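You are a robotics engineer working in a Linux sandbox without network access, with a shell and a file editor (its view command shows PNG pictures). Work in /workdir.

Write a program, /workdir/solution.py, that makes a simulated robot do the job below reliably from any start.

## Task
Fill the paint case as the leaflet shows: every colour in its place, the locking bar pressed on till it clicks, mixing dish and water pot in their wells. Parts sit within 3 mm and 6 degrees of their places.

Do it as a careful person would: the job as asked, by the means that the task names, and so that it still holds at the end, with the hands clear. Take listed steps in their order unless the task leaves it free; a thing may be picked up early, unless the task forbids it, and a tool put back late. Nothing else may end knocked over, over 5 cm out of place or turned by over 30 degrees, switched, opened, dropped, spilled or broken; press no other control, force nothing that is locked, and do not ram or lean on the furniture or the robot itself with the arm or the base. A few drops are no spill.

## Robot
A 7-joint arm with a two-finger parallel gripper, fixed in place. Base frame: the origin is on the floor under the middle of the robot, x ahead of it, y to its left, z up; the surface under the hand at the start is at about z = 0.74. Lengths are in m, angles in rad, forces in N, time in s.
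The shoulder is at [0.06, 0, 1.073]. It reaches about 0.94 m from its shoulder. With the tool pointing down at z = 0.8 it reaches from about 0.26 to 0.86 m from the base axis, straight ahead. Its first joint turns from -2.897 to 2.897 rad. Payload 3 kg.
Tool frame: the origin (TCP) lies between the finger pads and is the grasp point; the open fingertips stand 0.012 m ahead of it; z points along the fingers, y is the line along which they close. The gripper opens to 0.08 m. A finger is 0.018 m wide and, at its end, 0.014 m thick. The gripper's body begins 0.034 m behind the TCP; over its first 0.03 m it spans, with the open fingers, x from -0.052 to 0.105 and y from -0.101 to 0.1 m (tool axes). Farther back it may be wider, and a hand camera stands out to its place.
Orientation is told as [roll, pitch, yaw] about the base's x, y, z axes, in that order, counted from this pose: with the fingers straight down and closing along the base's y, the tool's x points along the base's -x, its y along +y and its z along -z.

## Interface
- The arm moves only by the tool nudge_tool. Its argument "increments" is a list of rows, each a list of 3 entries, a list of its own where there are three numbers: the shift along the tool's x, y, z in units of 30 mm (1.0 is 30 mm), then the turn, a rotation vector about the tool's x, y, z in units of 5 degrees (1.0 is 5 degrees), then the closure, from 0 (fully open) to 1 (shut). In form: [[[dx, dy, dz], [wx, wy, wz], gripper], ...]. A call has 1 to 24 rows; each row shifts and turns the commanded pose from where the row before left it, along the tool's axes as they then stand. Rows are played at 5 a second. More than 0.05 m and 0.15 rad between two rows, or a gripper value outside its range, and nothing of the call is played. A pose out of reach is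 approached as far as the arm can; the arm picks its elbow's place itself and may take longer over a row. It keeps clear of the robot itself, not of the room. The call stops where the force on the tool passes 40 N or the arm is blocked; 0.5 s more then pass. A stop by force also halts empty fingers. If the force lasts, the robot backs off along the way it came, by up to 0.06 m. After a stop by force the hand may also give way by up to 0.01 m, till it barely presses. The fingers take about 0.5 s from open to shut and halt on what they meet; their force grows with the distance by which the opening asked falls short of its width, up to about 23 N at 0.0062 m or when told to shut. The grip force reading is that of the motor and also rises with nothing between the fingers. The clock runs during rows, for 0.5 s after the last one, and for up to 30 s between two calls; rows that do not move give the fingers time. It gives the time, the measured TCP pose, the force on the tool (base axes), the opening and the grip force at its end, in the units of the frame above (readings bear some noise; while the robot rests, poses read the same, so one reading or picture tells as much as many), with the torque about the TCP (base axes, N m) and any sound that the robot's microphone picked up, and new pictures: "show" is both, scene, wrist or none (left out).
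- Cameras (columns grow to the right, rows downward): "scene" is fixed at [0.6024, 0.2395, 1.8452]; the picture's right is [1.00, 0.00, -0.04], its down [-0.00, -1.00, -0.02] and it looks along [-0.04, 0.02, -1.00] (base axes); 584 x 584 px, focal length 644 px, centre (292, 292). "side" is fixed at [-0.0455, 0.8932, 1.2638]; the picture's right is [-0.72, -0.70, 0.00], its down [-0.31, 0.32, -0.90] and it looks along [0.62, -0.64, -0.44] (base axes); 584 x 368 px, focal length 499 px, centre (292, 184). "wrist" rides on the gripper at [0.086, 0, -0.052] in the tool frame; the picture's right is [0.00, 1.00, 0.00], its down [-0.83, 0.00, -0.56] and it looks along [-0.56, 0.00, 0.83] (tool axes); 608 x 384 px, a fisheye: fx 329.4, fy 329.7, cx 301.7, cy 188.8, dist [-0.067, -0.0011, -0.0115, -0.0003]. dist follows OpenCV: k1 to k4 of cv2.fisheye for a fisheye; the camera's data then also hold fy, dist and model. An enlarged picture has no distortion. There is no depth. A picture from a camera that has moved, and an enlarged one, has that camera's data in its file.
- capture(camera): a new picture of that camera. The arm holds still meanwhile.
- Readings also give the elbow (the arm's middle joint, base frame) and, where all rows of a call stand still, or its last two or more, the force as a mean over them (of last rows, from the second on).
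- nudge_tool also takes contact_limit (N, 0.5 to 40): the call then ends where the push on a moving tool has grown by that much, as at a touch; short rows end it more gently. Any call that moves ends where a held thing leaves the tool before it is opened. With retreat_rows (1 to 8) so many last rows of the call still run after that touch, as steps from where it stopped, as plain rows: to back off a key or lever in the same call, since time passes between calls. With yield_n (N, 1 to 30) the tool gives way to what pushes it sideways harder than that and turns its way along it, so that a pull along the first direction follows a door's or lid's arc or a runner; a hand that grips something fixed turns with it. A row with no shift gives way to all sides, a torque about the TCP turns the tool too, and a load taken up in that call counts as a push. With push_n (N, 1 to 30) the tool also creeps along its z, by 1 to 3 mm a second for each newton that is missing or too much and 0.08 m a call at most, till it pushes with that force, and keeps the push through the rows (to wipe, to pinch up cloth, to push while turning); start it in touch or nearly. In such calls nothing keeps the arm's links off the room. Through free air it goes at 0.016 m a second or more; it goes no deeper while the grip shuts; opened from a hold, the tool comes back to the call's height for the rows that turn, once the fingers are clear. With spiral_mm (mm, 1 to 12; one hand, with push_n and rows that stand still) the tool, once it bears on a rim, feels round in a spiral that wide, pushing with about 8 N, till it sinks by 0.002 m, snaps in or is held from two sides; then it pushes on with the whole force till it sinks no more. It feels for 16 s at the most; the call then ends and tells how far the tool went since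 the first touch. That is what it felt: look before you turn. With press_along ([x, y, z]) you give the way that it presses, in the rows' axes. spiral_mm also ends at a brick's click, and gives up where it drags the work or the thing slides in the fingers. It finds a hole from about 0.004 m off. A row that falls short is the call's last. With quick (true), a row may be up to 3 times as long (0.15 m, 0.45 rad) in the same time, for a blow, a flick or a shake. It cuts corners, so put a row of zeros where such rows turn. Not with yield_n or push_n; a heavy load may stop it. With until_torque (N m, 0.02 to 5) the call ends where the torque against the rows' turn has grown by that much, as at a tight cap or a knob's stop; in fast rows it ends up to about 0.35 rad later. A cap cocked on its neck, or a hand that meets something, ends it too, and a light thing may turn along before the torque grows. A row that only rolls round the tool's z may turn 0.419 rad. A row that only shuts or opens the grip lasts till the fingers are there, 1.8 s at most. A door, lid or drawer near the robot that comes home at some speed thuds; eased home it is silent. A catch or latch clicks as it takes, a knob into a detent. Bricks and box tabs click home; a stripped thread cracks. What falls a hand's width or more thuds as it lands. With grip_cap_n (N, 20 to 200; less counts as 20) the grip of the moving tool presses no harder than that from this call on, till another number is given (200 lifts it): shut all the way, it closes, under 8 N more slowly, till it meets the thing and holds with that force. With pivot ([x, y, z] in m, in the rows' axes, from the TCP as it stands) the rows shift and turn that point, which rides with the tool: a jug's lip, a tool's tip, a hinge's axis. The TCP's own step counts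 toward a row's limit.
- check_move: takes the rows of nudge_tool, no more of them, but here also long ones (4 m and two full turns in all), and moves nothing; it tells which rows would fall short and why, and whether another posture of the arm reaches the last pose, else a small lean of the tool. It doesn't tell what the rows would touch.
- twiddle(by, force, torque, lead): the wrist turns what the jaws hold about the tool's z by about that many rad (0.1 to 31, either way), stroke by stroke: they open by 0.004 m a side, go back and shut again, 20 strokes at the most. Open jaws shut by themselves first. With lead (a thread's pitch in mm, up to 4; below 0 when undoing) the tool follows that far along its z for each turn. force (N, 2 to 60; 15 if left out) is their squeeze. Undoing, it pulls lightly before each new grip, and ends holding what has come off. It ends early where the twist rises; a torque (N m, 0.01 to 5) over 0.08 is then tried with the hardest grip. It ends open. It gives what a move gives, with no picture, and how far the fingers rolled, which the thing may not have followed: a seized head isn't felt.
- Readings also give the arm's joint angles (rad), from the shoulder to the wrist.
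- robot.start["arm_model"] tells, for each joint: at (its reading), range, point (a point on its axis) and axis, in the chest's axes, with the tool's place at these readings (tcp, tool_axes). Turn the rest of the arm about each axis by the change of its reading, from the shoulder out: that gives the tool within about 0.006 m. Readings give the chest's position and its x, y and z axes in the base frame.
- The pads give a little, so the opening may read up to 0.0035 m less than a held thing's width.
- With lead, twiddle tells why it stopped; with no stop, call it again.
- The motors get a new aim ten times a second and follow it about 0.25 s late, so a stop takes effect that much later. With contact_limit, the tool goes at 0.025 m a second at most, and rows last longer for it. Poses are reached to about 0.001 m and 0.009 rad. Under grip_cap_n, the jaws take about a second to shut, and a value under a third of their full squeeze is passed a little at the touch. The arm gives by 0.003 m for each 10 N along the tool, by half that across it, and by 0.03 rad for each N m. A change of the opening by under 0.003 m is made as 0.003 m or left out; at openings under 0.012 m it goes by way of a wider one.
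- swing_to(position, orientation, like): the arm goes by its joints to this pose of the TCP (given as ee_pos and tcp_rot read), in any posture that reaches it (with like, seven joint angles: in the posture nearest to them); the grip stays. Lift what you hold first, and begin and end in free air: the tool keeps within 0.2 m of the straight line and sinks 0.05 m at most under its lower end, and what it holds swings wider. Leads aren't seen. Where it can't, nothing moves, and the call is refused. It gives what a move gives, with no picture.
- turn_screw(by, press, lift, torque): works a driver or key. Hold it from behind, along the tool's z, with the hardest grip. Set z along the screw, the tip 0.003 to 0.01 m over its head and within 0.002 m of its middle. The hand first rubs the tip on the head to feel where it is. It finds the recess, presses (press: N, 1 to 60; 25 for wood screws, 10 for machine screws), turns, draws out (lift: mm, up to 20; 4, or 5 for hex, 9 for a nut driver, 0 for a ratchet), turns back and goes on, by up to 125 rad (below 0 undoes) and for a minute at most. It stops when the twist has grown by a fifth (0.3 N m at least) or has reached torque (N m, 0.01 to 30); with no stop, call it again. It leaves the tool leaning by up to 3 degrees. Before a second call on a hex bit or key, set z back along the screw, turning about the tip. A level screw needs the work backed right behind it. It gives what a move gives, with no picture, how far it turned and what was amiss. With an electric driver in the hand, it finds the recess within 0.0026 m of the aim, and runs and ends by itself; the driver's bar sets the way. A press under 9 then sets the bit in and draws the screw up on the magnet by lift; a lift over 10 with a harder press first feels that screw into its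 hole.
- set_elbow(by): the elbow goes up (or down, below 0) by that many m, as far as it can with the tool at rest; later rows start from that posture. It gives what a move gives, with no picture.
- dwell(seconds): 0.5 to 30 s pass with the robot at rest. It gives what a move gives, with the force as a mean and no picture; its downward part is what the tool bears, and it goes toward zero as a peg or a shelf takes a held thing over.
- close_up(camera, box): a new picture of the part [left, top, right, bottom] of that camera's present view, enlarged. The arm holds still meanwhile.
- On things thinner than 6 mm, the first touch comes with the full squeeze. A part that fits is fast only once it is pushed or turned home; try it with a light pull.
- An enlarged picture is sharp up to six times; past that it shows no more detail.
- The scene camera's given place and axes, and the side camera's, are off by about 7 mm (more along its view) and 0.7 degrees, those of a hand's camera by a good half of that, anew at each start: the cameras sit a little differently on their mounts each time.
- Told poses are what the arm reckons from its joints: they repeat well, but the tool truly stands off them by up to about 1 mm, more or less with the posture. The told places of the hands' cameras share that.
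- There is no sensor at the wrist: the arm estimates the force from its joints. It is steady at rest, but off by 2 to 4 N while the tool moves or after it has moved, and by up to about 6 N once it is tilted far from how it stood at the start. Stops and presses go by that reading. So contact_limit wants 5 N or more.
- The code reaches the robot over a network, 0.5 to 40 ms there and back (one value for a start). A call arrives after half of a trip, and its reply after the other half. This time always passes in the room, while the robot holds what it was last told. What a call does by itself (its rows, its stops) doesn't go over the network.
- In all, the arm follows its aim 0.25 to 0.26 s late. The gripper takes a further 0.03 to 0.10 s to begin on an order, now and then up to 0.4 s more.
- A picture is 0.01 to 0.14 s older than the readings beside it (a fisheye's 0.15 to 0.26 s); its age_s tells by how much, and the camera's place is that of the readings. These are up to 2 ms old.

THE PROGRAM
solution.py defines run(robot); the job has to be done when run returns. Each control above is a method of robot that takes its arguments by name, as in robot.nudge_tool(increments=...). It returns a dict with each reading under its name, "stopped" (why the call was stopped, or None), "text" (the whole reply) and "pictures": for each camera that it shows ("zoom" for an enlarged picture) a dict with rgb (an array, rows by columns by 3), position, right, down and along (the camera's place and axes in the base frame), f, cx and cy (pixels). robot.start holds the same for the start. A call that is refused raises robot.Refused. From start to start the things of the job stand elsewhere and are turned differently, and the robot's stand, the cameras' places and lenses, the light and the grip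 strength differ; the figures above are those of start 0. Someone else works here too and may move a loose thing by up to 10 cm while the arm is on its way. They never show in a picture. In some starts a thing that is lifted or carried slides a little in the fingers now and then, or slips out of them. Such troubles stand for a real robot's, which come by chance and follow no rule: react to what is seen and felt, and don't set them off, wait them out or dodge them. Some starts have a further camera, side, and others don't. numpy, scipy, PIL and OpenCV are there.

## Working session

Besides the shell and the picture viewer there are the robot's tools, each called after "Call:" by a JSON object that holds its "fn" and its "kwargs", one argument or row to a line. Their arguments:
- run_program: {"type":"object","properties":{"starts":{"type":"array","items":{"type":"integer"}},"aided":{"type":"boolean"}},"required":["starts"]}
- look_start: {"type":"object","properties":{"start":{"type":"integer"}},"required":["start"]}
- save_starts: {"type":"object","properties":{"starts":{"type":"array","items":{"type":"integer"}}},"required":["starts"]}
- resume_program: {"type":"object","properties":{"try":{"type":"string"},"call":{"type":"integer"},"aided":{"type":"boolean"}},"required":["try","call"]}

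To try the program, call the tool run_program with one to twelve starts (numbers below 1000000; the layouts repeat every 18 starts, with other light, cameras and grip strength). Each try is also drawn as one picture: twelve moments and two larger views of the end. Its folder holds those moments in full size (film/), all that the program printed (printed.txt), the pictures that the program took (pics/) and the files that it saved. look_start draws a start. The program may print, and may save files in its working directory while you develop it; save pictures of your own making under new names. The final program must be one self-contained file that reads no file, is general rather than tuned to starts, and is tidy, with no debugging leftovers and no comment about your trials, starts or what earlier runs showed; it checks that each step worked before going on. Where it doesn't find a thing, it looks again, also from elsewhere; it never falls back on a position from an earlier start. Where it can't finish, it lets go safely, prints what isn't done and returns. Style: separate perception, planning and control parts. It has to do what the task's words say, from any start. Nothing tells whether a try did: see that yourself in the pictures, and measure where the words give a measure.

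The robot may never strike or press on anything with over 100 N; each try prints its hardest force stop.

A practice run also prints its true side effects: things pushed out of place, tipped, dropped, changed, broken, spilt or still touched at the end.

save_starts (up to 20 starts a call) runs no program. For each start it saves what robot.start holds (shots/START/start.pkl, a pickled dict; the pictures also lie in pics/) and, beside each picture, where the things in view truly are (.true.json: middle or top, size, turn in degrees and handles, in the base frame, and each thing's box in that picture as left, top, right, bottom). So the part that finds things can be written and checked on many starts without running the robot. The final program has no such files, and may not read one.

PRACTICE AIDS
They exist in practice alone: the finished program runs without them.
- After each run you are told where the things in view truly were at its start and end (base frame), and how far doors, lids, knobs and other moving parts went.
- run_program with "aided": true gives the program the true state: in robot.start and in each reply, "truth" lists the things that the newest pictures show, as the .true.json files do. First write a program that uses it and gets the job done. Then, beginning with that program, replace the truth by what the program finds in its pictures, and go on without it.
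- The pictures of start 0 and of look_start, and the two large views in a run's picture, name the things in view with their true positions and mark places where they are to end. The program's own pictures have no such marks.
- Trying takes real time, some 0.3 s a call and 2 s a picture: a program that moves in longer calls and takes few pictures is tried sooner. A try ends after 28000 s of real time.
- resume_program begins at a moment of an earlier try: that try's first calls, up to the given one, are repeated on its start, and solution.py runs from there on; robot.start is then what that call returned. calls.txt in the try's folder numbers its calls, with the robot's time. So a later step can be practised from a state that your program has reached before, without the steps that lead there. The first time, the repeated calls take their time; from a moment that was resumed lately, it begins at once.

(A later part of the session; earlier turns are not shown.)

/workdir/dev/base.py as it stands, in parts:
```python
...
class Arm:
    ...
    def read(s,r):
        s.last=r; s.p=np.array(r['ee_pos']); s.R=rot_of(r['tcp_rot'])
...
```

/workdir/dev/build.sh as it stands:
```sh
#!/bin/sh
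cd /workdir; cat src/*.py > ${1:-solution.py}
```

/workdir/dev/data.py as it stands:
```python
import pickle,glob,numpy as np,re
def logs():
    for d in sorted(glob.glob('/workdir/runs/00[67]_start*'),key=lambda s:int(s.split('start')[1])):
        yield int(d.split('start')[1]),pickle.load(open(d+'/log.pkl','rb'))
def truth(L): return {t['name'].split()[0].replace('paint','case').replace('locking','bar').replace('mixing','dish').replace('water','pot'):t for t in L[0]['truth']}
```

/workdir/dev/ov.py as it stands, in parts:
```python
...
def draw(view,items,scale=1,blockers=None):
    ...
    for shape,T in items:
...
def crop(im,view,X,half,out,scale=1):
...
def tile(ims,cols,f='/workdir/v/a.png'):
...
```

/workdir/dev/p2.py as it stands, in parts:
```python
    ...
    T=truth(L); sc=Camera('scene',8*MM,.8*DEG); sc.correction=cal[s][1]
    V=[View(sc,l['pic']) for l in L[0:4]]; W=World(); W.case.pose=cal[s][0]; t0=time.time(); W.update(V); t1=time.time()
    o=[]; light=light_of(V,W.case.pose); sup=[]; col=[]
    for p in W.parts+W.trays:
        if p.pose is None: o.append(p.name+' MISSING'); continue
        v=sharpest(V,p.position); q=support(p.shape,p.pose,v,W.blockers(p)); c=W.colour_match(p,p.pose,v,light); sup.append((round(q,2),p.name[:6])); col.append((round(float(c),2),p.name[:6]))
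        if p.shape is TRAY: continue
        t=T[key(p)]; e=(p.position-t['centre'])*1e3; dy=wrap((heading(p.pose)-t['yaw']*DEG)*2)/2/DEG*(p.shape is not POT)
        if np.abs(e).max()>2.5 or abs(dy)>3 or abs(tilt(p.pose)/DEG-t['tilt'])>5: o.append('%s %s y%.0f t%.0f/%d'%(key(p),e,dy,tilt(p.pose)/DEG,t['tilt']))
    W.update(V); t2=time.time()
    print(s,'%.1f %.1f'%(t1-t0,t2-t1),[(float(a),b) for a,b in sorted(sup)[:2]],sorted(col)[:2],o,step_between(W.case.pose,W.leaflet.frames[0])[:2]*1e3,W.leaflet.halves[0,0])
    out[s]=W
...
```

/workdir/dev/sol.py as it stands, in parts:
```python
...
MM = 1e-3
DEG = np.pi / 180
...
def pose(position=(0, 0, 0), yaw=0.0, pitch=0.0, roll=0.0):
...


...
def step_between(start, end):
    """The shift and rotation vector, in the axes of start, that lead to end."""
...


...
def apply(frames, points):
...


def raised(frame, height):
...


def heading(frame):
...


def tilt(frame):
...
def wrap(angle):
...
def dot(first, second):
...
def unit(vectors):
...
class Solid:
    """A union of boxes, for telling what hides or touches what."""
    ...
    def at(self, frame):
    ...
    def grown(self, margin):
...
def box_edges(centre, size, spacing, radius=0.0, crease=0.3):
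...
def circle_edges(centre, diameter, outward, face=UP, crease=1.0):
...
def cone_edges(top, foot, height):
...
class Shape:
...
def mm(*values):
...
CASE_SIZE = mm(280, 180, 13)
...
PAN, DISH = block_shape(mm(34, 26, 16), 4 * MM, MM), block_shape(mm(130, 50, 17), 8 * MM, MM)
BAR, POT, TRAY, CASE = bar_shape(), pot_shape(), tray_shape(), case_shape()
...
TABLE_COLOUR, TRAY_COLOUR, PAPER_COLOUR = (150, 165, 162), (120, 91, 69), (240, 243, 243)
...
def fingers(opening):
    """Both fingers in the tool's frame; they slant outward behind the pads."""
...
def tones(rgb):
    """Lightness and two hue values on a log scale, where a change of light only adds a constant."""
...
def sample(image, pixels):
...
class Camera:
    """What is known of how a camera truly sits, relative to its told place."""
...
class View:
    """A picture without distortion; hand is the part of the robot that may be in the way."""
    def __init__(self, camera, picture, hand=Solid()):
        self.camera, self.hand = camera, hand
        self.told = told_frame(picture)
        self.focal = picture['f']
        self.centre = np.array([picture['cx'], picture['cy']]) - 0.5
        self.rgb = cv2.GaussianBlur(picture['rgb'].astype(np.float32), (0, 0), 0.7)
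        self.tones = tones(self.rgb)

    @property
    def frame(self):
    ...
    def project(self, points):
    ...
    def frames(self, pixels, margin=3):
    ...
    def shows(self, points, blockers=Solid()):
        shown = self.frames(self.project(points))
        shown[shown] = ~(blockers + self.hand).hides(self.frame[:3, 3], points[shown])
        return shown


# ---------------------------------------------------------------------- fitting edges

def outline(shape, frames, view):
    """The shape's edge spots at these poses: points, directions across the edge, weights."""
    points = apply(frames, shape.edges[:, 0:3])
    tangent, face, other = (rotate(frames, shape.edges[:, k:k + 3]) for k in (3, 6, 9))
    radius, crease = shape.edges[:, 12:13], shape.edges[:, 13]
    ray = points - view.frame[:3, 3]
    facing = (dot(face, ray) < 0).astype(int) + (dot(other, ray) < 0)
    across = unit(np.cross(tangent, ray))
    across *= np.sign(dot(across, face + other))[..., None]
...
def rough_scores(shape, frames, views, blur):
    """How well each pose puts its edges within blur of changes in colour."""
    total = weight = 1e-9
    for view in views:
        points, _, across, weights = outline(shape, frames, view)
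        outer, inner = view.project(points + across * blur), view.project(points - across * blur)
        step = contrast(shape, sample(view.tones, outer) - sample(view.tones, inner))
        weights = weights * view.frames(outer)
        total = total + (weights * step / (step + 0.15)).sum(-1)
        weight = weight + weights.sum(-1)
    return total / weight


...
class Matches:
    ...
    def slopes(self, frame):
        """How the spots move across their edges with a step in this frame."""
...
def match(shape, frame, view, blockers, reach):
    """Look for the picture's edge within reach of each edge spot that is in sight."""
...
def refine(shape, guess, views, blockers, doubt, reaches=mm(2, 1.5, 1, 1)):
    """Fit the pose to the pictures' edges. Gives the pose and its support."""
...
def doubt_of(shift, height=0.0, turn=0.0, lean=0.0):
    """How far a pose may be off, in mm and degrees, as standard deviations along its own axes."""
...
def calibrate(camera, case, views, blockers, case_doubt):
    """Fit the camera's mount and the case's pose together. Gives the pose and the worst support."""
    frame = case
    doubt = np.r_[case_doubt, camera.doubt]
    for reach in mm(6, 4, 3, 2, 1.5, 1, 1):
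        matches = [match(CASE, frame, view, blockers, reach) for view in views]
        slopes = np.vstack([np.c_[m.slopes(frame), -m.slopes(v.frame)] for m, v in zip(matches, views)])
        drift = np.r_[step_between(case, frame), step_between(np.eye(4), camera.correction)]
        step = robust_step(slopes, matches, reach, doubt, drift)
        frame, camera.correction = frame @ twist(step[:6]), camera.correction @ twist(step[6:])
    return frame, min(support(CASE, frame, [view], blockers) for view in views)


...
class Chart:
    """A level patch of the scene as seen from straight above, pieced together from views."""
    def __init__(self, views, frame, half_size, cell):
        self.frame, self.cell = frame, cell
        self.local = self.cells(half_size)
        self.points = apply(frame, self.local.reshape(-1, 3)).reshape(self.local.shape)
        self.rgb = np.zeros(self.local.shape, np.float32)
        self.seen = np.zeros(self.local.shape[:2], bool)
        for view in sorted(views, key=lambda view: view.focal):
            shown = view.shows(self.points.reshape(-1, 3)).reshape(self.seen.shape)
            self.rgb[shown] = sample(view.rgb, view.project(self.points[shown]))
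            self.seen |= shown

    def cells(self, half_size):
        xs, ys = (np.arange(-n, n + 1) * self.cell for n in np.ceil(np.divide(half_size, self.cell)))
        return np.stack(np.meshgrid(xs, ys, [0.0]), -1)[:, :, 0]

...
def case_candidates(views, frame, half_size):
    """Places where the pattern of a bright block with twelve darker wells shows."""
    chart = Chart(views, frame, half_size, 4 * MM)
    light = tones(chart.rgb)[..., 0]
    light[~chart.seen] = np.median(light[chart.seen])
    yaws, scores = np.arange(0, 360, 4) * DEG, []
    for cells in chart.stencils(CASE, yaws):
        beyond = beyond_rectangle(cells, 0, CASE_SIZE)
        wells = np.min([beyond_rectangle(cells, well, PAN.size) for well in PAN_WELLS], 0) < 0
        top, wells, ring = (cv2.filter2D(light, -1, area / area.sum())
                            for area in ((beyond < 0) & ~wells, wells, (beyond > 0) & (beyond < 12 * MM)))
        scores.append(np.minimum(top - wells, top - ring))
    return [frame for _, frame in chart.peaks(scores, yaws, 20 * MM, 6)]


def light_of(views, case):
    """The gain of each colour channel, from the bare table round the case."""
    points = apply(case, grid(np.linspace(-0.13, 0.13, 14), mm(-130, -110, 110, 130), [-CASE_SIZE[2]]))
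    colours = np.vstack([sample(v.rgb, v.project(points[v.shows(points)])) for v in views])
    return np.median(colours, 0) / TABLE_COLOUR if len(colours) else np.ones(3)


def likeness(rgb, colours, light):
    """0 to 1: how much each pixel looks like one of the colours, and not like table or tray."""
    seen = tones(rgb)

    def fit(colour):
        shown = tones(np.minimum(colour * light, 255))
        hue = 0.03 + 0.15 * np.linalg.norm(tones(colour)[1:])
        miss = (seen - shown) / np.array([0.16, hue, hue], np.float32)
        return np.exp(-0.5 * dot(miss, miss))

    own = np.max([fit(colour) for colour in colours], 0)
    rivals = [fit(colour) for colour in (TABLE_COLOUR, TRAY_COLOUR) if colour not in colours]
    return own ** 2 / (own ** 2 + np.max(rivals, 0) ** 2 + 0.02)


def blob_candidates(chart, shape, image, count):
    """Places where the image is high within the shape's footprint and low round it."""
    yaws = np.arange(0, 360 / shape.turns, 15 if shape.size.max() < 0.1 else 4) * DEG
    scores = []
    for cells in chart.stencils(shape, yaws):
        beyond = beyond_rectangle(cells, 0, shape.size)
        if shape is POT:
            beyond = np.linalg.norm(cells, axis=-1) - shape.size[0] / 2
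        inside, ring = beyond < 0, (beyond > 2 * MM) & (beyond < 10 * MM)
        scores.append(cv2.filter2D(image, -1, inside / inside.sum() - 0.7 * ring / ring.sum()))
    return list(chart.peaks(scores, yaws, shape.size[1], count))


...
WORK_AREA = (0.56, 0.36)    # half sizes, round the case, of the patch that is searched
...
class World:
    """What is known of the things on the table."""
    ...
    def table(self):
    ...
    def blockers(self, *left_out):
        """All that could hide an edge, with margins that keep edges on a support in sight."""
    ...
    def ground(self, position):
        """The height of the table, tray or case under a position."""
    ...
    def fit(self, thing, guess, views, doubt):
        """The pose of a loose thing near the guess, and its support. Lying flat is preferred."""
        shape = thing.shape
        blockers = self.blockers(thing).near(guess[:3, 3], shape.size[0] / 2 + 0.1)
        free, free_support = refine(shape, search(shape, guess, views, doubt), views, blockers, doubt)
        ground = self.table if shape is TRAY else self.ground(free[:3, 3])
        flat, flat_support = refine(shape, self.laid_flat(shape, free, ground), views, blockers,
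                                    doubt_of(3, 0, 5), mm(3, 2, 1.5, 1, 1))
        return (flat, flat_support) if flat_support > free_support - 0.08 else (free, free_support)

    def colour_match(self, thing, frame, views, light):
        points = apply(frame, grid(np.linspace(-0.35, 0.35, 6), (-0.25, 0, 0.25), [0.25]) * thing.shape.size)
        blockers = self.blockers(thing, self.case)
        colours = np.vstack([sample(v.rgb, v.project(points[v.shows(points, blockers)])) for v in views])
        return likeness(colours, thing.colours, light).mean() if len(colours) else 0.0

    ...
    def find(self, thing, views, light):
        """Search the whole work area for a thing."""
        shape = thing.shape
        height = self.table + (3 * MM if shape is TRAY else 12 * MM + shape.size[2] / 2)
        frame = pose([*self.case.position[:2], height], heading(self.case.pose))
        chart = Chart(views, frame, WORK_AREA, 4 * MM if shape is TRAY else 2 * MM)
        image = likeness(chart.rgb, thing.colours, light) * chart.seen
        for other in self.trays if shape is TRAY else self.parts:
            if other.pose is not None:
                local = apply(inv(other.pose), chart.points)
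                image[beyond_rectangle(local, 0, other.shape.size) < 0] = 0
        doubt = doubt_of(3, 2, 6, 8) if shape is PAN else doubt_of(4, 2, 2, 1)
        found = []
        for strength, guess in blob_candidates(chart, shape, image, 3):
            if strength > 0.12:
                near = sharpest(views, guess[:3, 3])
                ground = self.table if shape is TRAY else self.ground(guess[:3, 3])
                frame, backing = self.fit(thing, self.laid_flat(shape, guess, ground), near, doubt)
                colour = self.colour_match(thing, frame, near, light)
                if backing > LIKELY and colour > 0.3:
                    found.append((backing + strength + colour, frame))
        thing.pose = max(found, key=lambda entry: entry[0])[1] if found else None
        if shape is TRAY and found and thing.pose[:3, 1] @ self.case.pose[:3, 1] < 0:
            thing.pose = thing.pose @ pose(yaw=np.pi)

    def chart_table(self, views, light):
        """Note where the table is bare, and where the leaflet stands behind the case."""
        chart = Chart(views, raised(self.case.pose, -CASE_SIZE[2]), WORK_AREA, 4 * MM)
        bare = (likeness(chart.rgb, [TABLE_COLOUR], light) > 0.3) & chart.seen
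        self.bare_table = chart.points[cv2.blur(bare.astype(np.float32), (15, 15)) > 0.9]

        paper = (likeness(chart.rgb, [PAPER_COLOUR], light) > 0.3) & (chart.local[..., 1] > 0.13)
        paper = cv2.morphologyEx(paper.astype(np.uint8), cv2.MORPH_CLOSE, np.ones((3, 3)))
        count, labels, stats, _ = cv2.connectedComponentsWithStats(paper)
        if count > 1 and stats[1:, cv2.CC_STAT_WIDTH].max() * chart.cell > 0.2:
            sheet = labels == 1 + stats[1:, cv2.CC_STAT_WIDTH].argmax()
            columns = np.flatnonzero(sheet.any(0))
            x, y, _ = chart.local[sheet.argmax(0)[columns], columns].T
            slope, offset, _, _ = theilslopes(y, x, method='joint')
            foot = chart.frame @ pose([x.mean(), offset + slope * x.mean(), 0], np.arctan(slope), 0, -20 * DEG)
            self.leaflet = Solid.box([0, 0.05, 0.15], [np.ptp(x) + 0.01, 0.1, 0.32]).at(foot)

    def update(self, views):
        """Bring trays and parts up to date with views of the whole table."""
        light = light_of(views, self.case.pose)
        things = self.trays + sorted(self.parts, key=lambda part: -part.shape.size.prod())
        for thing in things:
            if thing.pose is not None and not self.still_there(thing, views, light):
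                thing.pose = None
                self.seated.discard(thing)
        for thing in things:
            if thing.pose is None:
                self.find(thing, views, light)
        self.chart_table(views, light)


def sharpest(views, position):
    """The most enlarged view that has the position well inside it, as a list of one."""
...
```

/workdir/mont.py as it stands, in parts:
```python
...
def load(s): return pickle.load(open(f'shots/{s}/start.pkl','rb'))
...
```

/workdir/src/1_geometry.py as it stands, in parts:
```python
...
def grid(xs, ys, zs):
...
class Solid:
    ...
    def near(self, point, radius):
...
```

View /workdir/v/a.png

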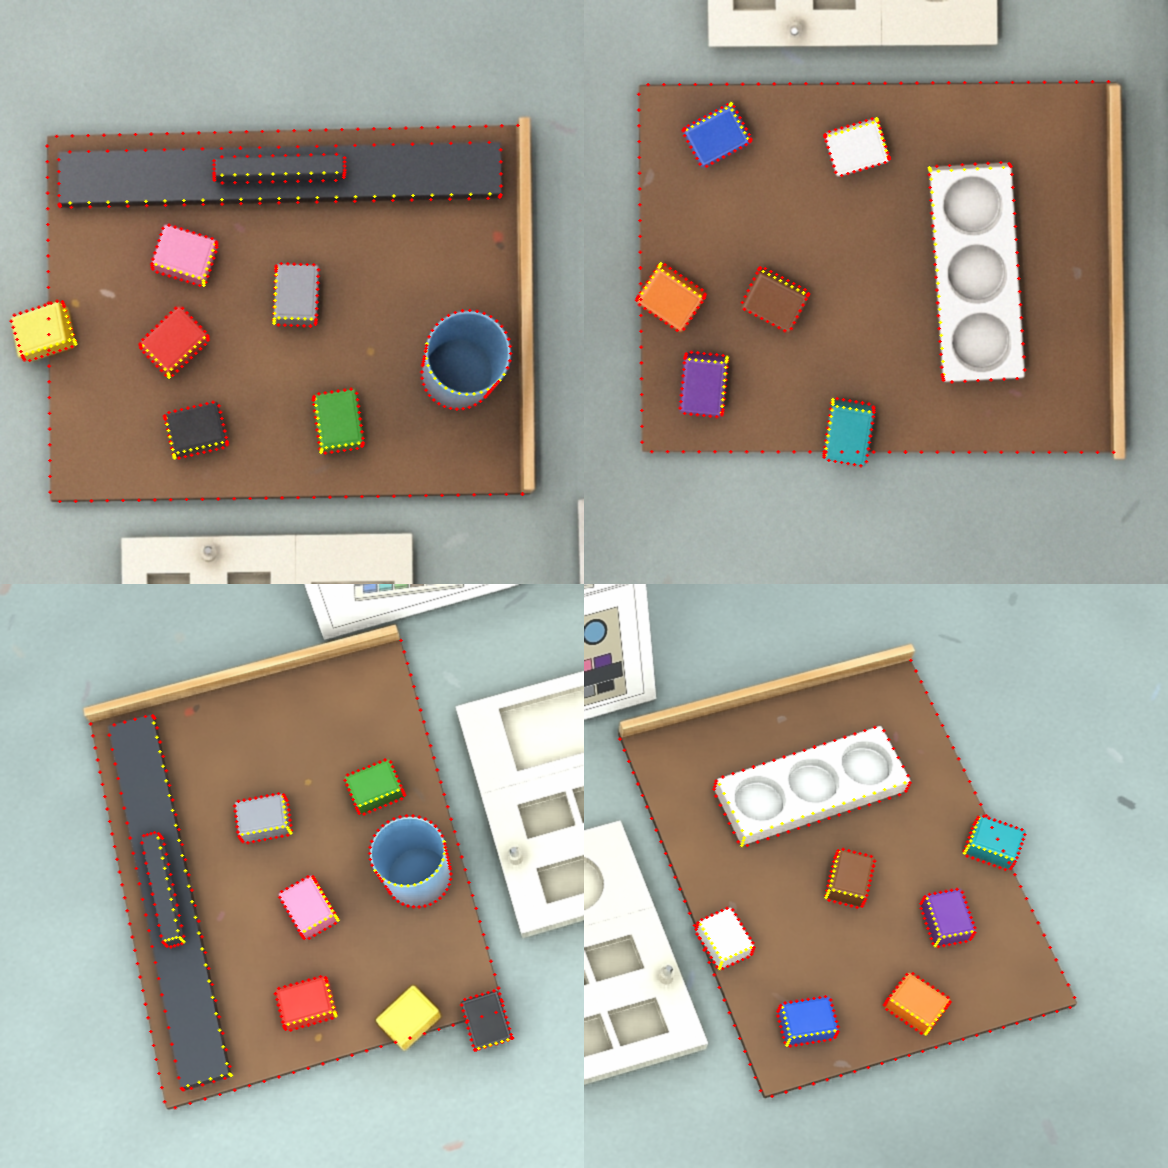

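```bash
cd /workdir; cat > /tmp/a.py <<'E'
import sys,time; sys.path.insert(0,'dev')
from data import *; from sol import *
np.set_printoptions(precision=2,suppress=True,linewidth=220)
cal=pickle.load(open('dev/cal.pkl','rb'))
for s,L in list(logs())[::2]:
    T=truth(L); sc=Camera('scene',8*MM,.8*DEG); sc.correction=cal[s][1]
    V=[View(sc,l['pic']) for l in L[0:4]]; light=light_of(V,cal[s][0]); o=[]
    for n in('yellow','orange'):
        p=np.array(T[n]['centre'])+[0,0,.006]; v=sharpest(V,p)[0]
        for vv in (v,V[0]): o.append(np.median(sample(vv.rgb,vv.project(p+grid([-.004,0,.004],[-.004,0,.004],[0]))),0).round())
    print(s,light,*o)
E
python /tmp/a.py
```

```text
0 [0.98 0.94 0.93] [246. 212.  63.] [246. 212.  63.] [245. 136.  63.] [222. 112.  44.]
6 [1.19 1.14 1.08] [254. 254. 128.] [255. 242.  81.] [255. 183. 102.] [255. 158.  72.]
8 [1.09 1.07 1.01] [255. 254. 117.] [254. 220.  62.] [255. 163.  85.] [251. 134.  52.]
19 [0.96 0.97 0.96] [251. 240. 101.] [238. 207.  55.] [251. 156.  82.] [235. 128.  53.]
22 [1.21 1.24 1.3 ] [255. 255. 116.] [255. 254.  71.] [255. 184.  97.] [255. 162.  72.]
27 [0.94 0.96 0.98] [247. 229.  87.] [225. 194.  47.] [246. 149.  75.] [222. 120.  51.]
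30 [1.   0.98 0.94] [239. 228. 100.] [240. 215.  73.] [239. 142.  71.] [224. 122.  51.]
32 [1.06 1.07 1.08] [255. 255. 123.] [255. 244.  89.] [254. 159.  82.] [247. 139.  63.]
34 [1.03 1.   0.99] [255. 243. 108.] [234. 193.  45.] [251. 141.  65.] [206. 103.  41.]
```

```bash
cd /workdir; python - <<'E'
def sub(p,a,b):
    s=open(p).read(); assert s.count(a)==1,(p,a,s.count(a)); open(p,'w').write(s.replace(a,b))
p='src/3_perception.py'
sub(p,"""        self.tones = tones(self.rgb)
""","""        self.tones = tones(self.rgb)
        self.light = np.ones(3)
""")
sub(p,"""        return shown


# ---------------------------------------------------------------------- fitting""","""        return shown

    def colours_at(self, points, blockers=Solid()):
        return sample(self.rgb, self.project(points[self.shows(points, blockers)]))

    def gauge_light(self, table_points):
        \"\"\"Take the gain of each colour channel from spots of bare table.\"\"\"
        colours = self.colours_at(table_points)
        if len(colours):
            self.light = np.median(colours, 0) / TABLE_COLOUR


# ---------------------------------------------------------------------- fitting""")
s=open(p).read()
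a=s.index("        self.rgb = np.zeros(self.local.shape, np.float32)"); b=s.index("    def cells(self")
s=s[:a]+"""        self.layers = []
        self.seen = np.zeros(self.local.shape[:2], bool)
        for view in sorted(views, key=lambda view: -view.focal):
            cells = view.shows(self.points.reshape(-1, 3)).reshape(self.seen.shape) & ~self.seen
            self.layers.append((cells, sample(view.rgb, view.project(self.points[cells])), view.light))
            self.seen |= cells

    def image(self, measure):
        \"\"\"A map of measure(colours, light).\"\"\"
        image = np.zeros(self.seen.shape, np.float32)
        for cells, colours, light in self.layers:
            image[cells] = measure(colours, light)
        return image

    def likeness(self, colours):
        return self.image(lambda rgb, light: likeness(rgb, colours, light))

"""+s[b:]
s=s.replace("""    light = tones(chart.rgb)[..., 0]
    light[~chart.seen] = np.median(light[chart.seen])""","""    lightness = chart.image(lambda rgb, _: tones(rgb)[:, 0])
    lightness[~chart.seen] = np.median(lightness[chart.seen])""").replace("cv2.filter2D(light, -1","cv2.filter2D(lightness, -1")
a=s.index("def light_of("); b=s.index("def blob_candidates(")
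s=s[:a]+'''def likeness(rgb, colours, light):
    """0 to 1: how much each pixel looks like one of the colours, and not like table or tray.

    Gloss and overexposure wash a colour out, so its strength may vary more than its hue.
    """
    seen = tones(rgb)

    def fit(colour):
        hue = tones(colour)[1:]
        strength, (cos, sin) = np.linalg.norm(hue), unit(hue + 1e-6)
        axes = np.array([[1, 0, 0], [0, cos, sin], [0, -sin, cos]])
        spreads = [0.16, 0.03 + 0.3 * strength ** 2, 0.03 + 0.07 * strength]
        miss = (seen - tones(np.minimum(colour * light, 255))) @ axes.T / spreads
        return np.exp(-0.5 * dot(miss, miss))

    own = np.max([fit(colour) for colour in colours], 0)
    rivals = [fit(colour) for colour in (TABLE_COLOUR, TRAY_COLOUR) if colour not in colours]
    return own ** 2 / (own ** 2 + np.max(rivals, 0) ** 2 + 0.02)


'''+s[b:]
open(p,'w').write(s)
p='src/4_world.py'
s=open(p).read()
s=s.replace(", views, light)",", views)").replace(", near, light)",", near)")
open(p,'w').write(s)
sub(p,"""        colours = np.vstack([sample(v.rgb, v.project(points[v.shows(points, blockers)])) for v in views])
        return likeness(colours, thing.colours, light).mean() if len(colours) else 0.0""","""        values = np.concatenate([likeness(view.colours_at(points, blockers), thing.colours, view.light)
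                                 for view in views])
        return values.mean() if len(values) else 0.0""")
sub(p,"image = likeness(chart.rgb, thing.colours, light) * chart.seen","image = chart.likeness(thing.colours)")
sub(p,'''    def chart_table(self, views):
        """Note where the table is bare, and where the leaflet stands behind the case."""
        chart = Chart(views, raised(self.case.pose, -CASE_SIZE[2]), WORK_AREA, 4 * MM)
        bare = (likeness(chart.rgb, [TABLE_COLOUR], light) > 0.3) & chart.seen
''','''    def chart_table(self, view):
        """Note where the table is bare, and where the leaflet stands behind the case."""
        frame = raised(self.case.pose, -CASE_SIZE[2])
        view.gauge_light(apply(frame, grid(np.linspace(-0.13, 0.13, 14), mm(-130, -110, 110, 130), [0])))
        chart = Chart([view], frame, WORK_AREA, 4 * MM)
        bare = chart.likeness([TABLE_COLOUR]) > 0.3
''')
sub(p,"(likeness(chart.rgb, [PAPER_COLOUR], light) > 0.3)","(chart.likeness([PAPER_COLOUR]) > 0.3)")
sub(p,"""        light = light_of(views, self.case.pose)
""","""        for view in views:
            view.gauge_light(self.bare_table)
""")
sub(p,"""        self.chart_table(views)
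""","")
sub(p,"[np.ptp(x) + 0.01, 0.1, 0.32]","[max(np.ptp(x), 0.46), 0.1, 0.32]")
sub(p,"""        return (flat, flat_support) if flat_support > free_support - 0.08 else (free, free_support)
""","""        corners = apply(flat, grid((-0.5, 0.5), (-0.5, 0.5), [0]) * shape.size)
        favour = 0.2 if all(self.ground(corner) == ground for corner in corners) else 0.04
        return (flat, flat_support) if flat_support + favour > free_support else (free, free_support)
""")
sub('dev/p2.py',"t0=time.time(); W.update(V)","t0=time.time(); W.chart_table(V[0]); W.update(V)")
sub('dev/p2.py',"light=light_of(V,W.case.pose); ","")
sub('dev/p2.py',"p.pose,v,light)","p.pose,v)")
sub('dev/p2.py',",step_between(W.case.pose,W.leaflet.frames[0])[:2]*1e3,W.leaflet.halves[0,0])",")")
sub('dev/p2.py',"if np.abs(e).max()>2.5 or abs(dy)>3 or abs(tilt(p.pose)/DEG-t['tilt'])>5:","if (np.abs(e).max()>2.5 or abs(dy)>3 or abs(tilt(p.pose)/DEG-t['tilt'])>5) and (t['tilt']==0 or abs(e).max()>6):")
E
dev/build.sh dev/sol.py; python dev/p2.py
cat > dev/p3.py <<'E'
import sys,time; sys.path.insert(0,'dev')
from data import *; from sol import *; import ov
np.set_printoptions(precision=1,suppress=True,linewidth=220)
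cal=pickle.load(open('dev/cal.pkl','rb')); WW=pickle.load(open('dev/worlds.pkl','rb')); ims=[]
R0=pose(pitch=np.pi)
def tool(l): return pose(l['ee'],*l['rot'][::-1])@R0
key=lambda p:p.name.split()[0 if 'pan' in p.name else 1]
def world(s):
    W=World(); W.case.pose=cal[s][0]; d=WW[s]
    for p,q in zip(W.parts+W.trays,d['parts']+d['trays']): p.pose=q
    W.leaflet=Solid(*d['leaflet']); W.bare_table=d['bare']; return W
if __name__=='__main__':
  import collections; st=collections.defaultdict(list)
  for s,L in logs():
    T=truth(L); W=world(s); wr=Camera('wrist',4*MM,.5*DEG); wr.correction=cal[s][2]
    for l in L:
        if not l['tag'].startswith('look'): continue
        p=[p for p in W.parts if p.name.startswith(l['tag'][5:])][0]; t=T[key(p)]
        v=View(wr,l['pic'],fingers(l['w']).grown(2*MM).at(tool(l)))
        f,q=W.fit(p,p.pose,[v],doubt_of(2.5,3,5,10) if p.shape is PAN else doubt_of(3,2,2,1))
        e=(f[:3,3]-t['centre'])*1e3; dy=wrap((heading(f)-t['yaw']*DEG)*2)/2/DEG*(p.shape is not POT); dt=tilt(f)/DEG-t['tilt']
        st[key(p) if p.shape is not PAN else 'tilted' if t['tilt'] else 'flat'].append([*e,dy,dt,q*10])
        if abs(e).max()>2.2 or abs(dy)>2.5 or abs(dt)>4 or q<.75:
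            print(s,key(p),e,'y%.1f t%.0f/%d q%.2f'%(dy,tilt(f)/DEG,t['tilt'],q)); ims.append(ov.crop(ov.draw(v,[(p.shape,f)],2,W.blockers(p)),v,f[:3,3],70 if p.shape is PAN else 250,300,2))
  for k,v in st.items(): print(k,len(v),np.mean(v,0),np.std(v,0))
  ov.tile(ims[:15],5)
E
python dev/p3.py
```

```text
0 black [ 2.3  0.6 -4.3] y0.1 t2/0 q0.99
3 red [-2.2  1.2 -3. ] y-0.2 t16/16 q0.93
3 blue [ 1.6 -0.6 -1.2] y-0.2 t27/14 q0.91
3 black [ 1.1  1.1 -2.5] y0.1 t3/0 q0.97Traceback (most recent call last):
  File "<stdin>", line 95, in <module>
  File "<stdin>", line 2, in sub
AssertionError: ('src/4_world.py', '        self.chart_table(views)\n', 0)
Traceback (most recent call last):
  File "/workdir/dev/p2.py", line 8, in <module>
    V=[View(sc,l['pic']) for l in L[0:4]]; W=World(); W.case.pose=cal[s][0]; t0=time.time(); W.update(V); t1=time.time()
                                                                                             ~~~~~~~~^^^
  File "/workdir/dev/sol.py", line 757, in update
    self.chart_table(views, light)
                            ^^^^^
NameError: name 'light' is not defined. Did you mean: 'list'?
Traceback (most recent call last):
  File "/workdir/dev/p3.py", line 20, in <module>
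    f,q=W.fit(p,p.pose,[v],doubt_of(2.5,3,5,10) if p.shape is PAN else doubt_of(3,2,2,1))
        ~~~~~^^^^^^^^^^^^^^^^^^^^^^^^^^^^^^^^^^^^^^^^^^^^^^^^^^^^^^^^^^^^^^^^^^^^^^^^^^^^
  File "/workdir/dev/sol.py", line 677, in fit
    blockers = self.blockers(thing).near(guess[:3, 3], shape.size[0] / 2 + 0.1)
                                         ~~~~~^^^^^^^
TypeError: 'NoneType' object is not subscriptable
```

View /workdir/v/a.png

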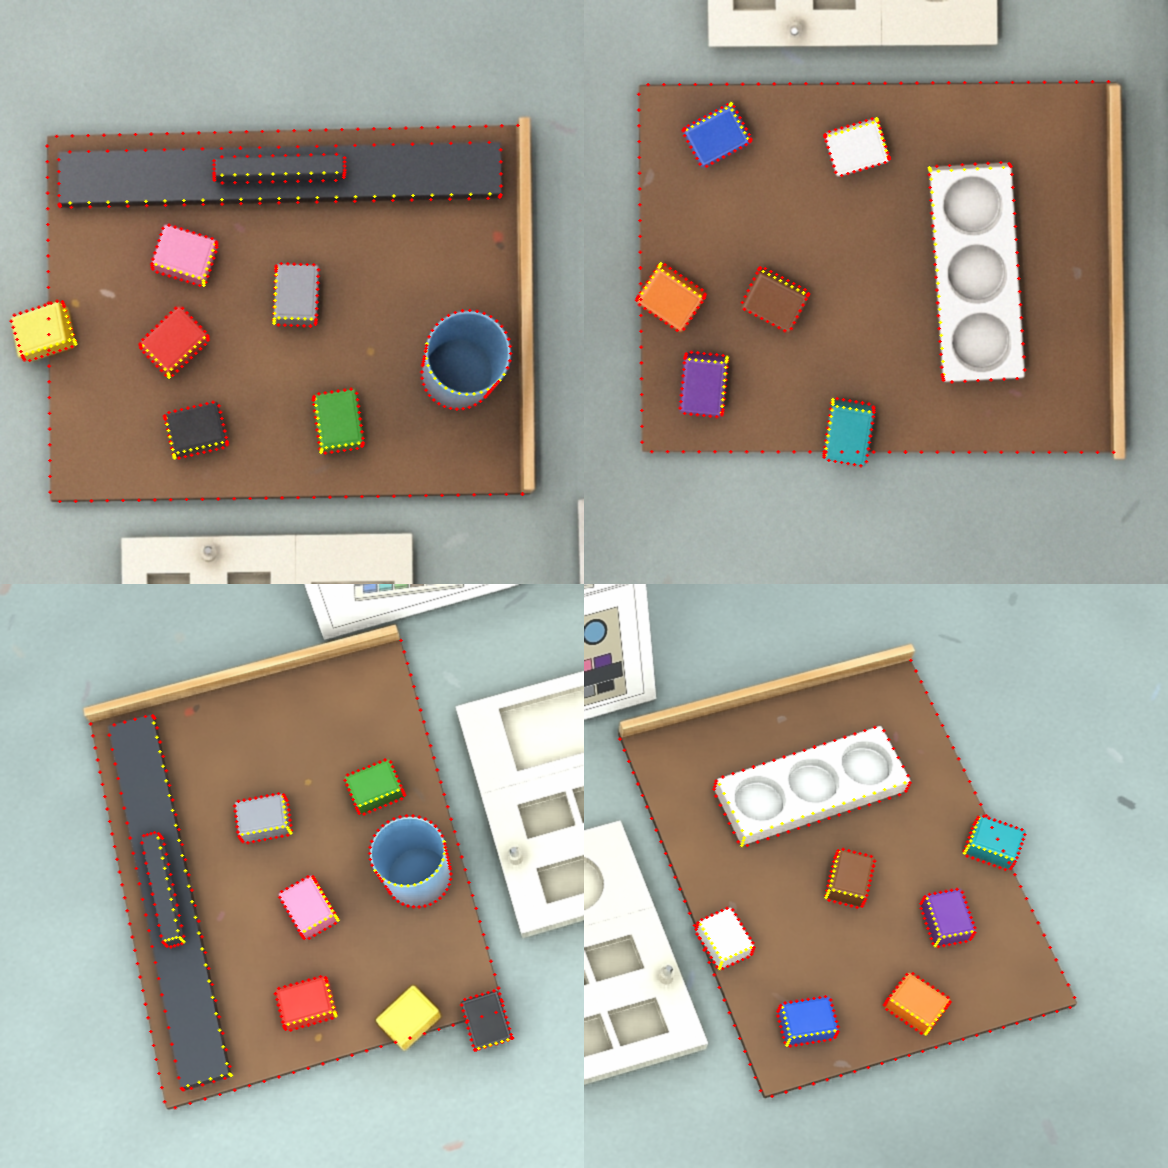

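```bash
cd /workdir; cat > dev/ed.py <<'E'
def sub(p,a,b):
    p=p if '/' in p else [f for f in __import__('glob').glob('/workdir/src/%s*'%p)][0]
    s=open(p).read()
    if s.count(a)!=1: print('!! NOT APPLIED',p,s.count(a),a[:70]); return
    open(p,'w').write(s.replace(a,b))
def cut(p,a,b,new):
    p=p if '/' in p else [f for f in __import__('glob').glob('/workdir/src/%s*'%p)][0]
    s=open(p).read(); i=s.index(a); j=s.index(b,i+1) if b else len(s); open(p,'w').write(s[:i]+new+s[j:])
E
python - <<'E'
import sys; sys.path.insert(0,'dev')
from ed import *
p='4'
sub(p,"""        self.chart_table(views, light)
""","")
sub(p,"[np.ptp(x) + 0.01, 0.1, 0.32]","[max(np.ptp(x), 0.46), 0.1, 0.32]")
sub(p,"""        return (flat, flat_support) if flat_support > free_support - 0.08 else (free, free_support)
""","""        corners = apply(flat, grid((-0.5, 0.5), (-0.5, 0.5), [0]) * shape.size)
        favour = 0.2 if all(self.ground(corner) == ground for corner in corners) else 0.04
        return (flat, flat_support) if flat_support + favour > free_support else (free, free_support)
""")
sub('dev/p2.py',"t0=time.time(); W.update(V)","t0=time.time(); W.chart_table(V[0]); W.update(V)")
sub('dev/p2.py',"light=light_of(V,W.case.pose); ","")
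sub('dev/p2.py',"p.pose,v,light)","p.pose,v)")
sub('dev/p2.py',",step_between(W.case.pose,W.leaflet.frames[0])[:2]*1e3,W.leaflet.halves[0,0])",")")
sub('dev/p2.py',"if np.abs(e).max()>2.5 or abs(dy)>3 or abs(tilt(p.pose)/DEG-t['tilt'])>5:","if (np.abs(e).max()>2.5 or abs(dy)>3 or abs(tilt(p.pose)/DEG-t['tilt'])>5) and (t['tilt']==0 or abs(e).max()>6):")
E
dev/build.sh dev/sol.py; python dev/p2.py && python dev/p3.py
```

```text
0 5.4 0.1 [(0.71, 'brown '), (0.79, 'lockin')] [(0.86, 'lockin'), (0.88, 'grey p')] []
3 5.5 0.1 [(0.82, 'black '), (0.82, 'lockin')] [(0.79, 'white '), (0.87, 'lockin')] []
6 5.5 0.1 [(0.81, 'red pa'), (0.85, 'lockin')] [(0.85, 'brown '), (0.87, 'lockin')] []
7 5.6 0.1 [(0.78, 'orange'), (0.82, 'lockin')] [(0.9, 'grey p'), (0.9, 'lockin')] ['teal [-0.1  0.8 -0.6] y3 t12/0']
8 5.5 0.1 [(0.77, 'lockin'), (0.88, 'orange')] [(0.88, 'lockin'), (0.89, 'brown ')] []
10 5.5 0.1 [(0.7, 'tray'), (0.79, 'tray')] [(0.87, 'lockin'), (0.89, 'brown ')] ['yellow [ 0.3 -1.2 -0.6] y-0 t6/0', 'green [-0.3 -0.4 -1.9] y0 t7/0']
19 5.6 0.1 [(0.78, 'black '), (0.8, 'lockin')] [(0.88, 'lockin'), (0.9, 'grey p')] []
20 5.4 0.1 [(0.81, 'black '), (0.81, 'lockin')] [(0.87, 'lockin'), (0.89, 'grey p')] ['blue [0.4 0.7 0.5] y1 t7/0']
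22 5.3 0.1 [(0.8, 'brown '), (0.84, 'teal p')] [(0.85, 'brown '), (0.86, 'lockin')] []
23 5.7 0.1 [(0.81, 'brown '), (0.83, 'lockin')] [(0.89, 'brown '), (0.9, 'grey p')] ['black [1.  0.2 0.8] y2 t19/0', 'pot [2.6 1.2 0.5] y-0 t0/0']
27 5.6 0.1 [(0.76, 'yellow'), (0.79, 'red pa')] [(0.87, 'lockin'), (0.88, 'brown ')] []
29 5.5 0.1 [(0.83, 'lockin'), (0.83, 'red pa')] [(0.89, 'brown '), (0.9, 'lockin')] ['teal [-0.6 -0.7 -0.7] y-3 t6/0']
30 5.4 0.1 [(0.81, 'lockin'), (0.85, 'black ')] [(0.87, 'lockin'), (0.91, 'grey p')] []
31 5.3 0.1 [(0.83, 'brown '), (0.88, 'black ')] [(0.86, 'lockin'), (0.89, 'tray')] []
32 5.7 0.1 [(0.74, 'tray'), (0.76, 'tray')] [(0.88, 'brown '), (0.9, 'grey p')] []
33 5.9 0.1 [(0.83, 'teal p'), (0.84, 'lockin')] [(0.89, 'lockin'), (0.9, 'grey p')] []
34 5.7 0.1 [(0.78, 'brown '), (0.82, 'lockin')] [(0.86, 'lockin'), (0.89, 'grey p')] []
35 5.7 0.1 [(0.82, 'teal p'), (0.84, 'lockin')] [(0.87, 'lockin'), (0.9, 'brown ')] []
0 black [ 2.3  0.6 -4.3] y0.1 t2/0 q0.99
3 red [-2.   1.  -2.5] y0.1 t16/16 q0.93
3 blue [ 1.6 -0.6 -1.2] y-0.2 t27/14 q0.91
3 black [ 1.1  1.1 -2.5] y0.1 t3/0 q0.97
6 yellow [-0.9  0.1 -4.1] y0.8 t18/21 q0.90
6 white [ 0.3 -2.6 -0.3] y-0.1 t0/0 q0.92
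6 purple [ 1.2 -2.3 -0.3] y-0.2 t0/0 q0.86
7 blue [ 1.3  0.9 -0.2] y-0.0 t24/18 q0.89
7 bar [ 0.4  1.9 -0.3] y0.1 t0/0 q0.73
7 dish [0.9 0.8 2.5] y-0.1 t1/0 q0.94
8 brown [-0.1  0.8  0.4] y0.2 t0/0 q0.73
8 pot [-2.3  1.5  0.4] y0.0 t0/0 q0.96
10 black [-1.5  0.9 -3.9] y-0.3 t17/17 q0.97
10 brown [ 0.2 -2.4 -0.6] y-0.1 t0/0 q0.83
19 orange [-0.1  1.8 -3. ] y-0.2 t25/25 q0.94
19 black [ 1.4 -0.4 -4. ] y0.4 t1/0 q0.96
19 teal [ 0.1  1.5 -2.6] y-0.1 t1/0 q0.90
20 bar [0.3 1.1 0.1] y-0.1 t0/0 q0.74
20 dish [-0.1  1.7  2.9] y0.0 t1/0 q0.95
20 pot [0.9 1.  3.5] y0.0 t1/0 q0.98
22 teal [ 1.8  2.6 -3.7] y0.1 t24/24 q0.84
22 brown [ 0.3  1.6 -0.1] y-0.1 t0/0 q0.69
22 black [ 0.1 -0.8 -0.1] y-0.9 t0/0 q0.71
22 bar [-0.5 -0.2 -0.1] y-0.5 t0/0 q0.68
23 brown [ 1.6  0.6 -2.5] y-0.2 t3/0 q0.91
23 black [ 0.8 -0.4 -0.7] y0.4 t20/0 q0.86
29 black [ 3.8 -0.2 -3.1] y-0.3 t25/18 q0.95
29 yellow [ 0.2  0.7 -2. ] y-0.3 t5/0 q0.90
30 purple [ 1.9 -0.  -2.5] y0.5 t26/26 q0.96
31 blue [ 0.8  2.5 -2.7] y-0.5 t22/21 q0.96
31 brown [1.  1.5 0.5] y-0.5 t0/0 q0.72
31 black [ 3.4 -0.3 -5.3] y-0.3 t2/0 q0.95
31 yellow [ 0.8 -0.4  0.5] y0.1 t0/0 q0.70
32 yellow [ 0.5  2.6 -0.9] y-0.0 t21/21 q0.92
32 black [-0.7  1.4  1.1] y1.4 t0/0 q0.71
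32 bar [0.3 1.5 1.1] y-0.3 t0/0 q0.68
33 brown [-0.8 -1.6 -4.7] y-0.6 t18/16 q0.95
33 black [-0.9  2.2 -4.2] y-0.0 t20/20 q0.95
33 bar [-0.2  0.3  0.8] y-0.2 t0/0 q0.71
33 pot [-0.6 -0.2  3.5] y-0.0 t1/0 q0.98
35 brown [ 0.9 -0.8  0.4] y1.0 t0/0 q0.72
35 white [ 0.3 -2.7  0.4] y0.1 t0/0 q0.93
35 pot [ 1.6 -1.   3.5] y-0.0 t1/0 q0.98
tilted 17 [ 0.4  0.8 -2.1 -0.   1.9  9.3] [1.4 1.2 1.8 0.4 3.5 0.4]
flat 100 [0.3 0.2 0.1 0.1 0.4 8.7] [0.8 0.9 1.1 0.5 2.1 0.7]
bar 18 [ 0.4  0.6  0.4 -0.1  0.   7.8] [1.  0.6 0.5 0.2 0.  0.6]
dish 18 [0.2 0.4 1.1 0.  0.1 9.1] [0.8 1.  0.7 0.2 0.2 0.5]
pot 18 [-0.2  0.4  0.9  0.   0.1  8.9] [1.  0.8 1.3 0.  0.3 0.6]
```

```bash
cd /workdir; cat > dev/p4.py <<'E'
import sys; sys.path.insert(0,'dev')
from p3 import *
np.set_printoptions(precision=2)
from scipy.optimize import minimize
obs={'pan':[],'dish':[],'pot':[],'bar':[]}
for s,L in logs():
    T=truth(L); W=world(s); wr=Camera('wrist',4*MM,.5*DEG); wr.correction=cal[s][2]
    for l in L:
        if not l['tag'].startswith('look'): continue
        p=[p for p in W.parts if p.name.startswith(l['tag'][5:])][0]; t=T[key(p)]
        if t['tilt'] or key(p) in('brown','black'): continue
        v=View(wr,l['pic'],fingers(l['w']).grown(2*MM).at(tool(l)))
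        g=pose([*t['centre'][:2],W.table+.006+p.shape.size[2]/2],t['yaw']*DEG); B=W.blockers(p).near(g[:3,3],.2)
        g,_=refine(p.shape,g,[v],B,doubt_of(3,0,3),mm(3,2,1,1)); obs['pan' if p.shape is PAN else key(p)].append([p.shape,g,v,B])
def pan(x,sh=PAN,sp=4): return Shape(sh.size,sh.solid,np.array(box_edges(mm(0,0,(x[2]+x[3])/2),mm(x[0],x[1],x[2]-x[3]),sp*MM,x[4]*MM,1e-3)),2)
def dish(x): return pan(x,DISH,8)
def pot(x): return Shape(POT.size,POT.solid,np.array(circle_edges(mm(0,0,x[2]),x[0]*MM,1,crease=1e-3)+circle_edges(mm(0,0,x[3]),x[1]*MM,1,-UP)+cone_edges(*mm(x[4],x[5],50))),24)
def bar(x): return Shape(BAR.size,BAR.solid,np.array(box_edges(mm(0,0,(x[2]-11)/2),mm(x[0],x[1],x[2]+11),12*MM,0,1e-3)+box_edges(mm(0,0,(x[5]-3)/2),mm(x[3],x[4],x[5]+3),8*MM,x[6]*MM,1e-3)),2)
for name,mk,x in[('pan',pan,[33.9,26,8,-8,1]),('dish',dish,[130,50,8.5,-8.5,1]),('pot',pot,[50,45,25,-25,50,45]),('bar',bar,[274,32,-3,80,12,11,1.5])]:
    x=np.array(x,float)
    for it in range(5):
        sh=mk(x); H=np.eye(len(x))*1.; b=np.zeros(len(x)); res=[]; ds=[mk(x+np.eye(len(x))[k]*1e-3) for k in range(len(x))]
        for o in obs[name]:
            o[1],_=refine(sh,o[1],[o[2]],o[3],doubt_of(3,0,3),mm(1.2))
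            m=match(sh,o[1],o[2],o[3],1.2*MM); P=outline(sh,o[1],o[2])[0]; idx=[np.abs(P-q).sum(1).argmin() for q in m.points]
            J=np.array([dot(outline(d,o[1],o[2])[0][idx]-m.points,m.across)/1e-6 for d in ds]).T; A=m.slopes(o[1])[:,[0,1,5]]
            r=m.offsets*1e3; w=m.weights*m.trust/(1+(r/.25)**2); Q=np.linalg.pinv((A.T*w)@A+1e-6*np.eye(3))@(A.T*w); J=J-A@(Q@J); r=r-A@(Q@r)
            H+=(J.T*w)@J; b+=(J.T*w)@r; res+=list(r[m.weights>.5])
        x+=np.linalg.solve(H,b)
    print(name,len(obs[name]),x,np.sqrt(np.diag(np.linalg.inv(H)))*.5,'med|r| %.3f'%np.median(np.abs(res)))
E
python dev/p4.py
```

```text
pan 68 [34.18 26.26  9.28 -6.73  2.38] [0.11 0.06 0.35 0.38 0.19] med|r| 0.082
dish 18 [130.48  50.55   8.63  -8.37   1.43] [0.29 0.12 0.32 0.46 0.24] med|r| 0.084
pot 18 [ 50.77  44.99  24.31 -24.07  51.1   44.98] [0.12 0.19 0.33 0.45 0.2  0.2 ] med|r| 0.073
bar 18 [274.06  32.2   -1.82  80.26  12.59  11.67   2.71] [0.37 0.06 0.26 0.24 0.06 0.34 0.28] med|r| 0.097
```

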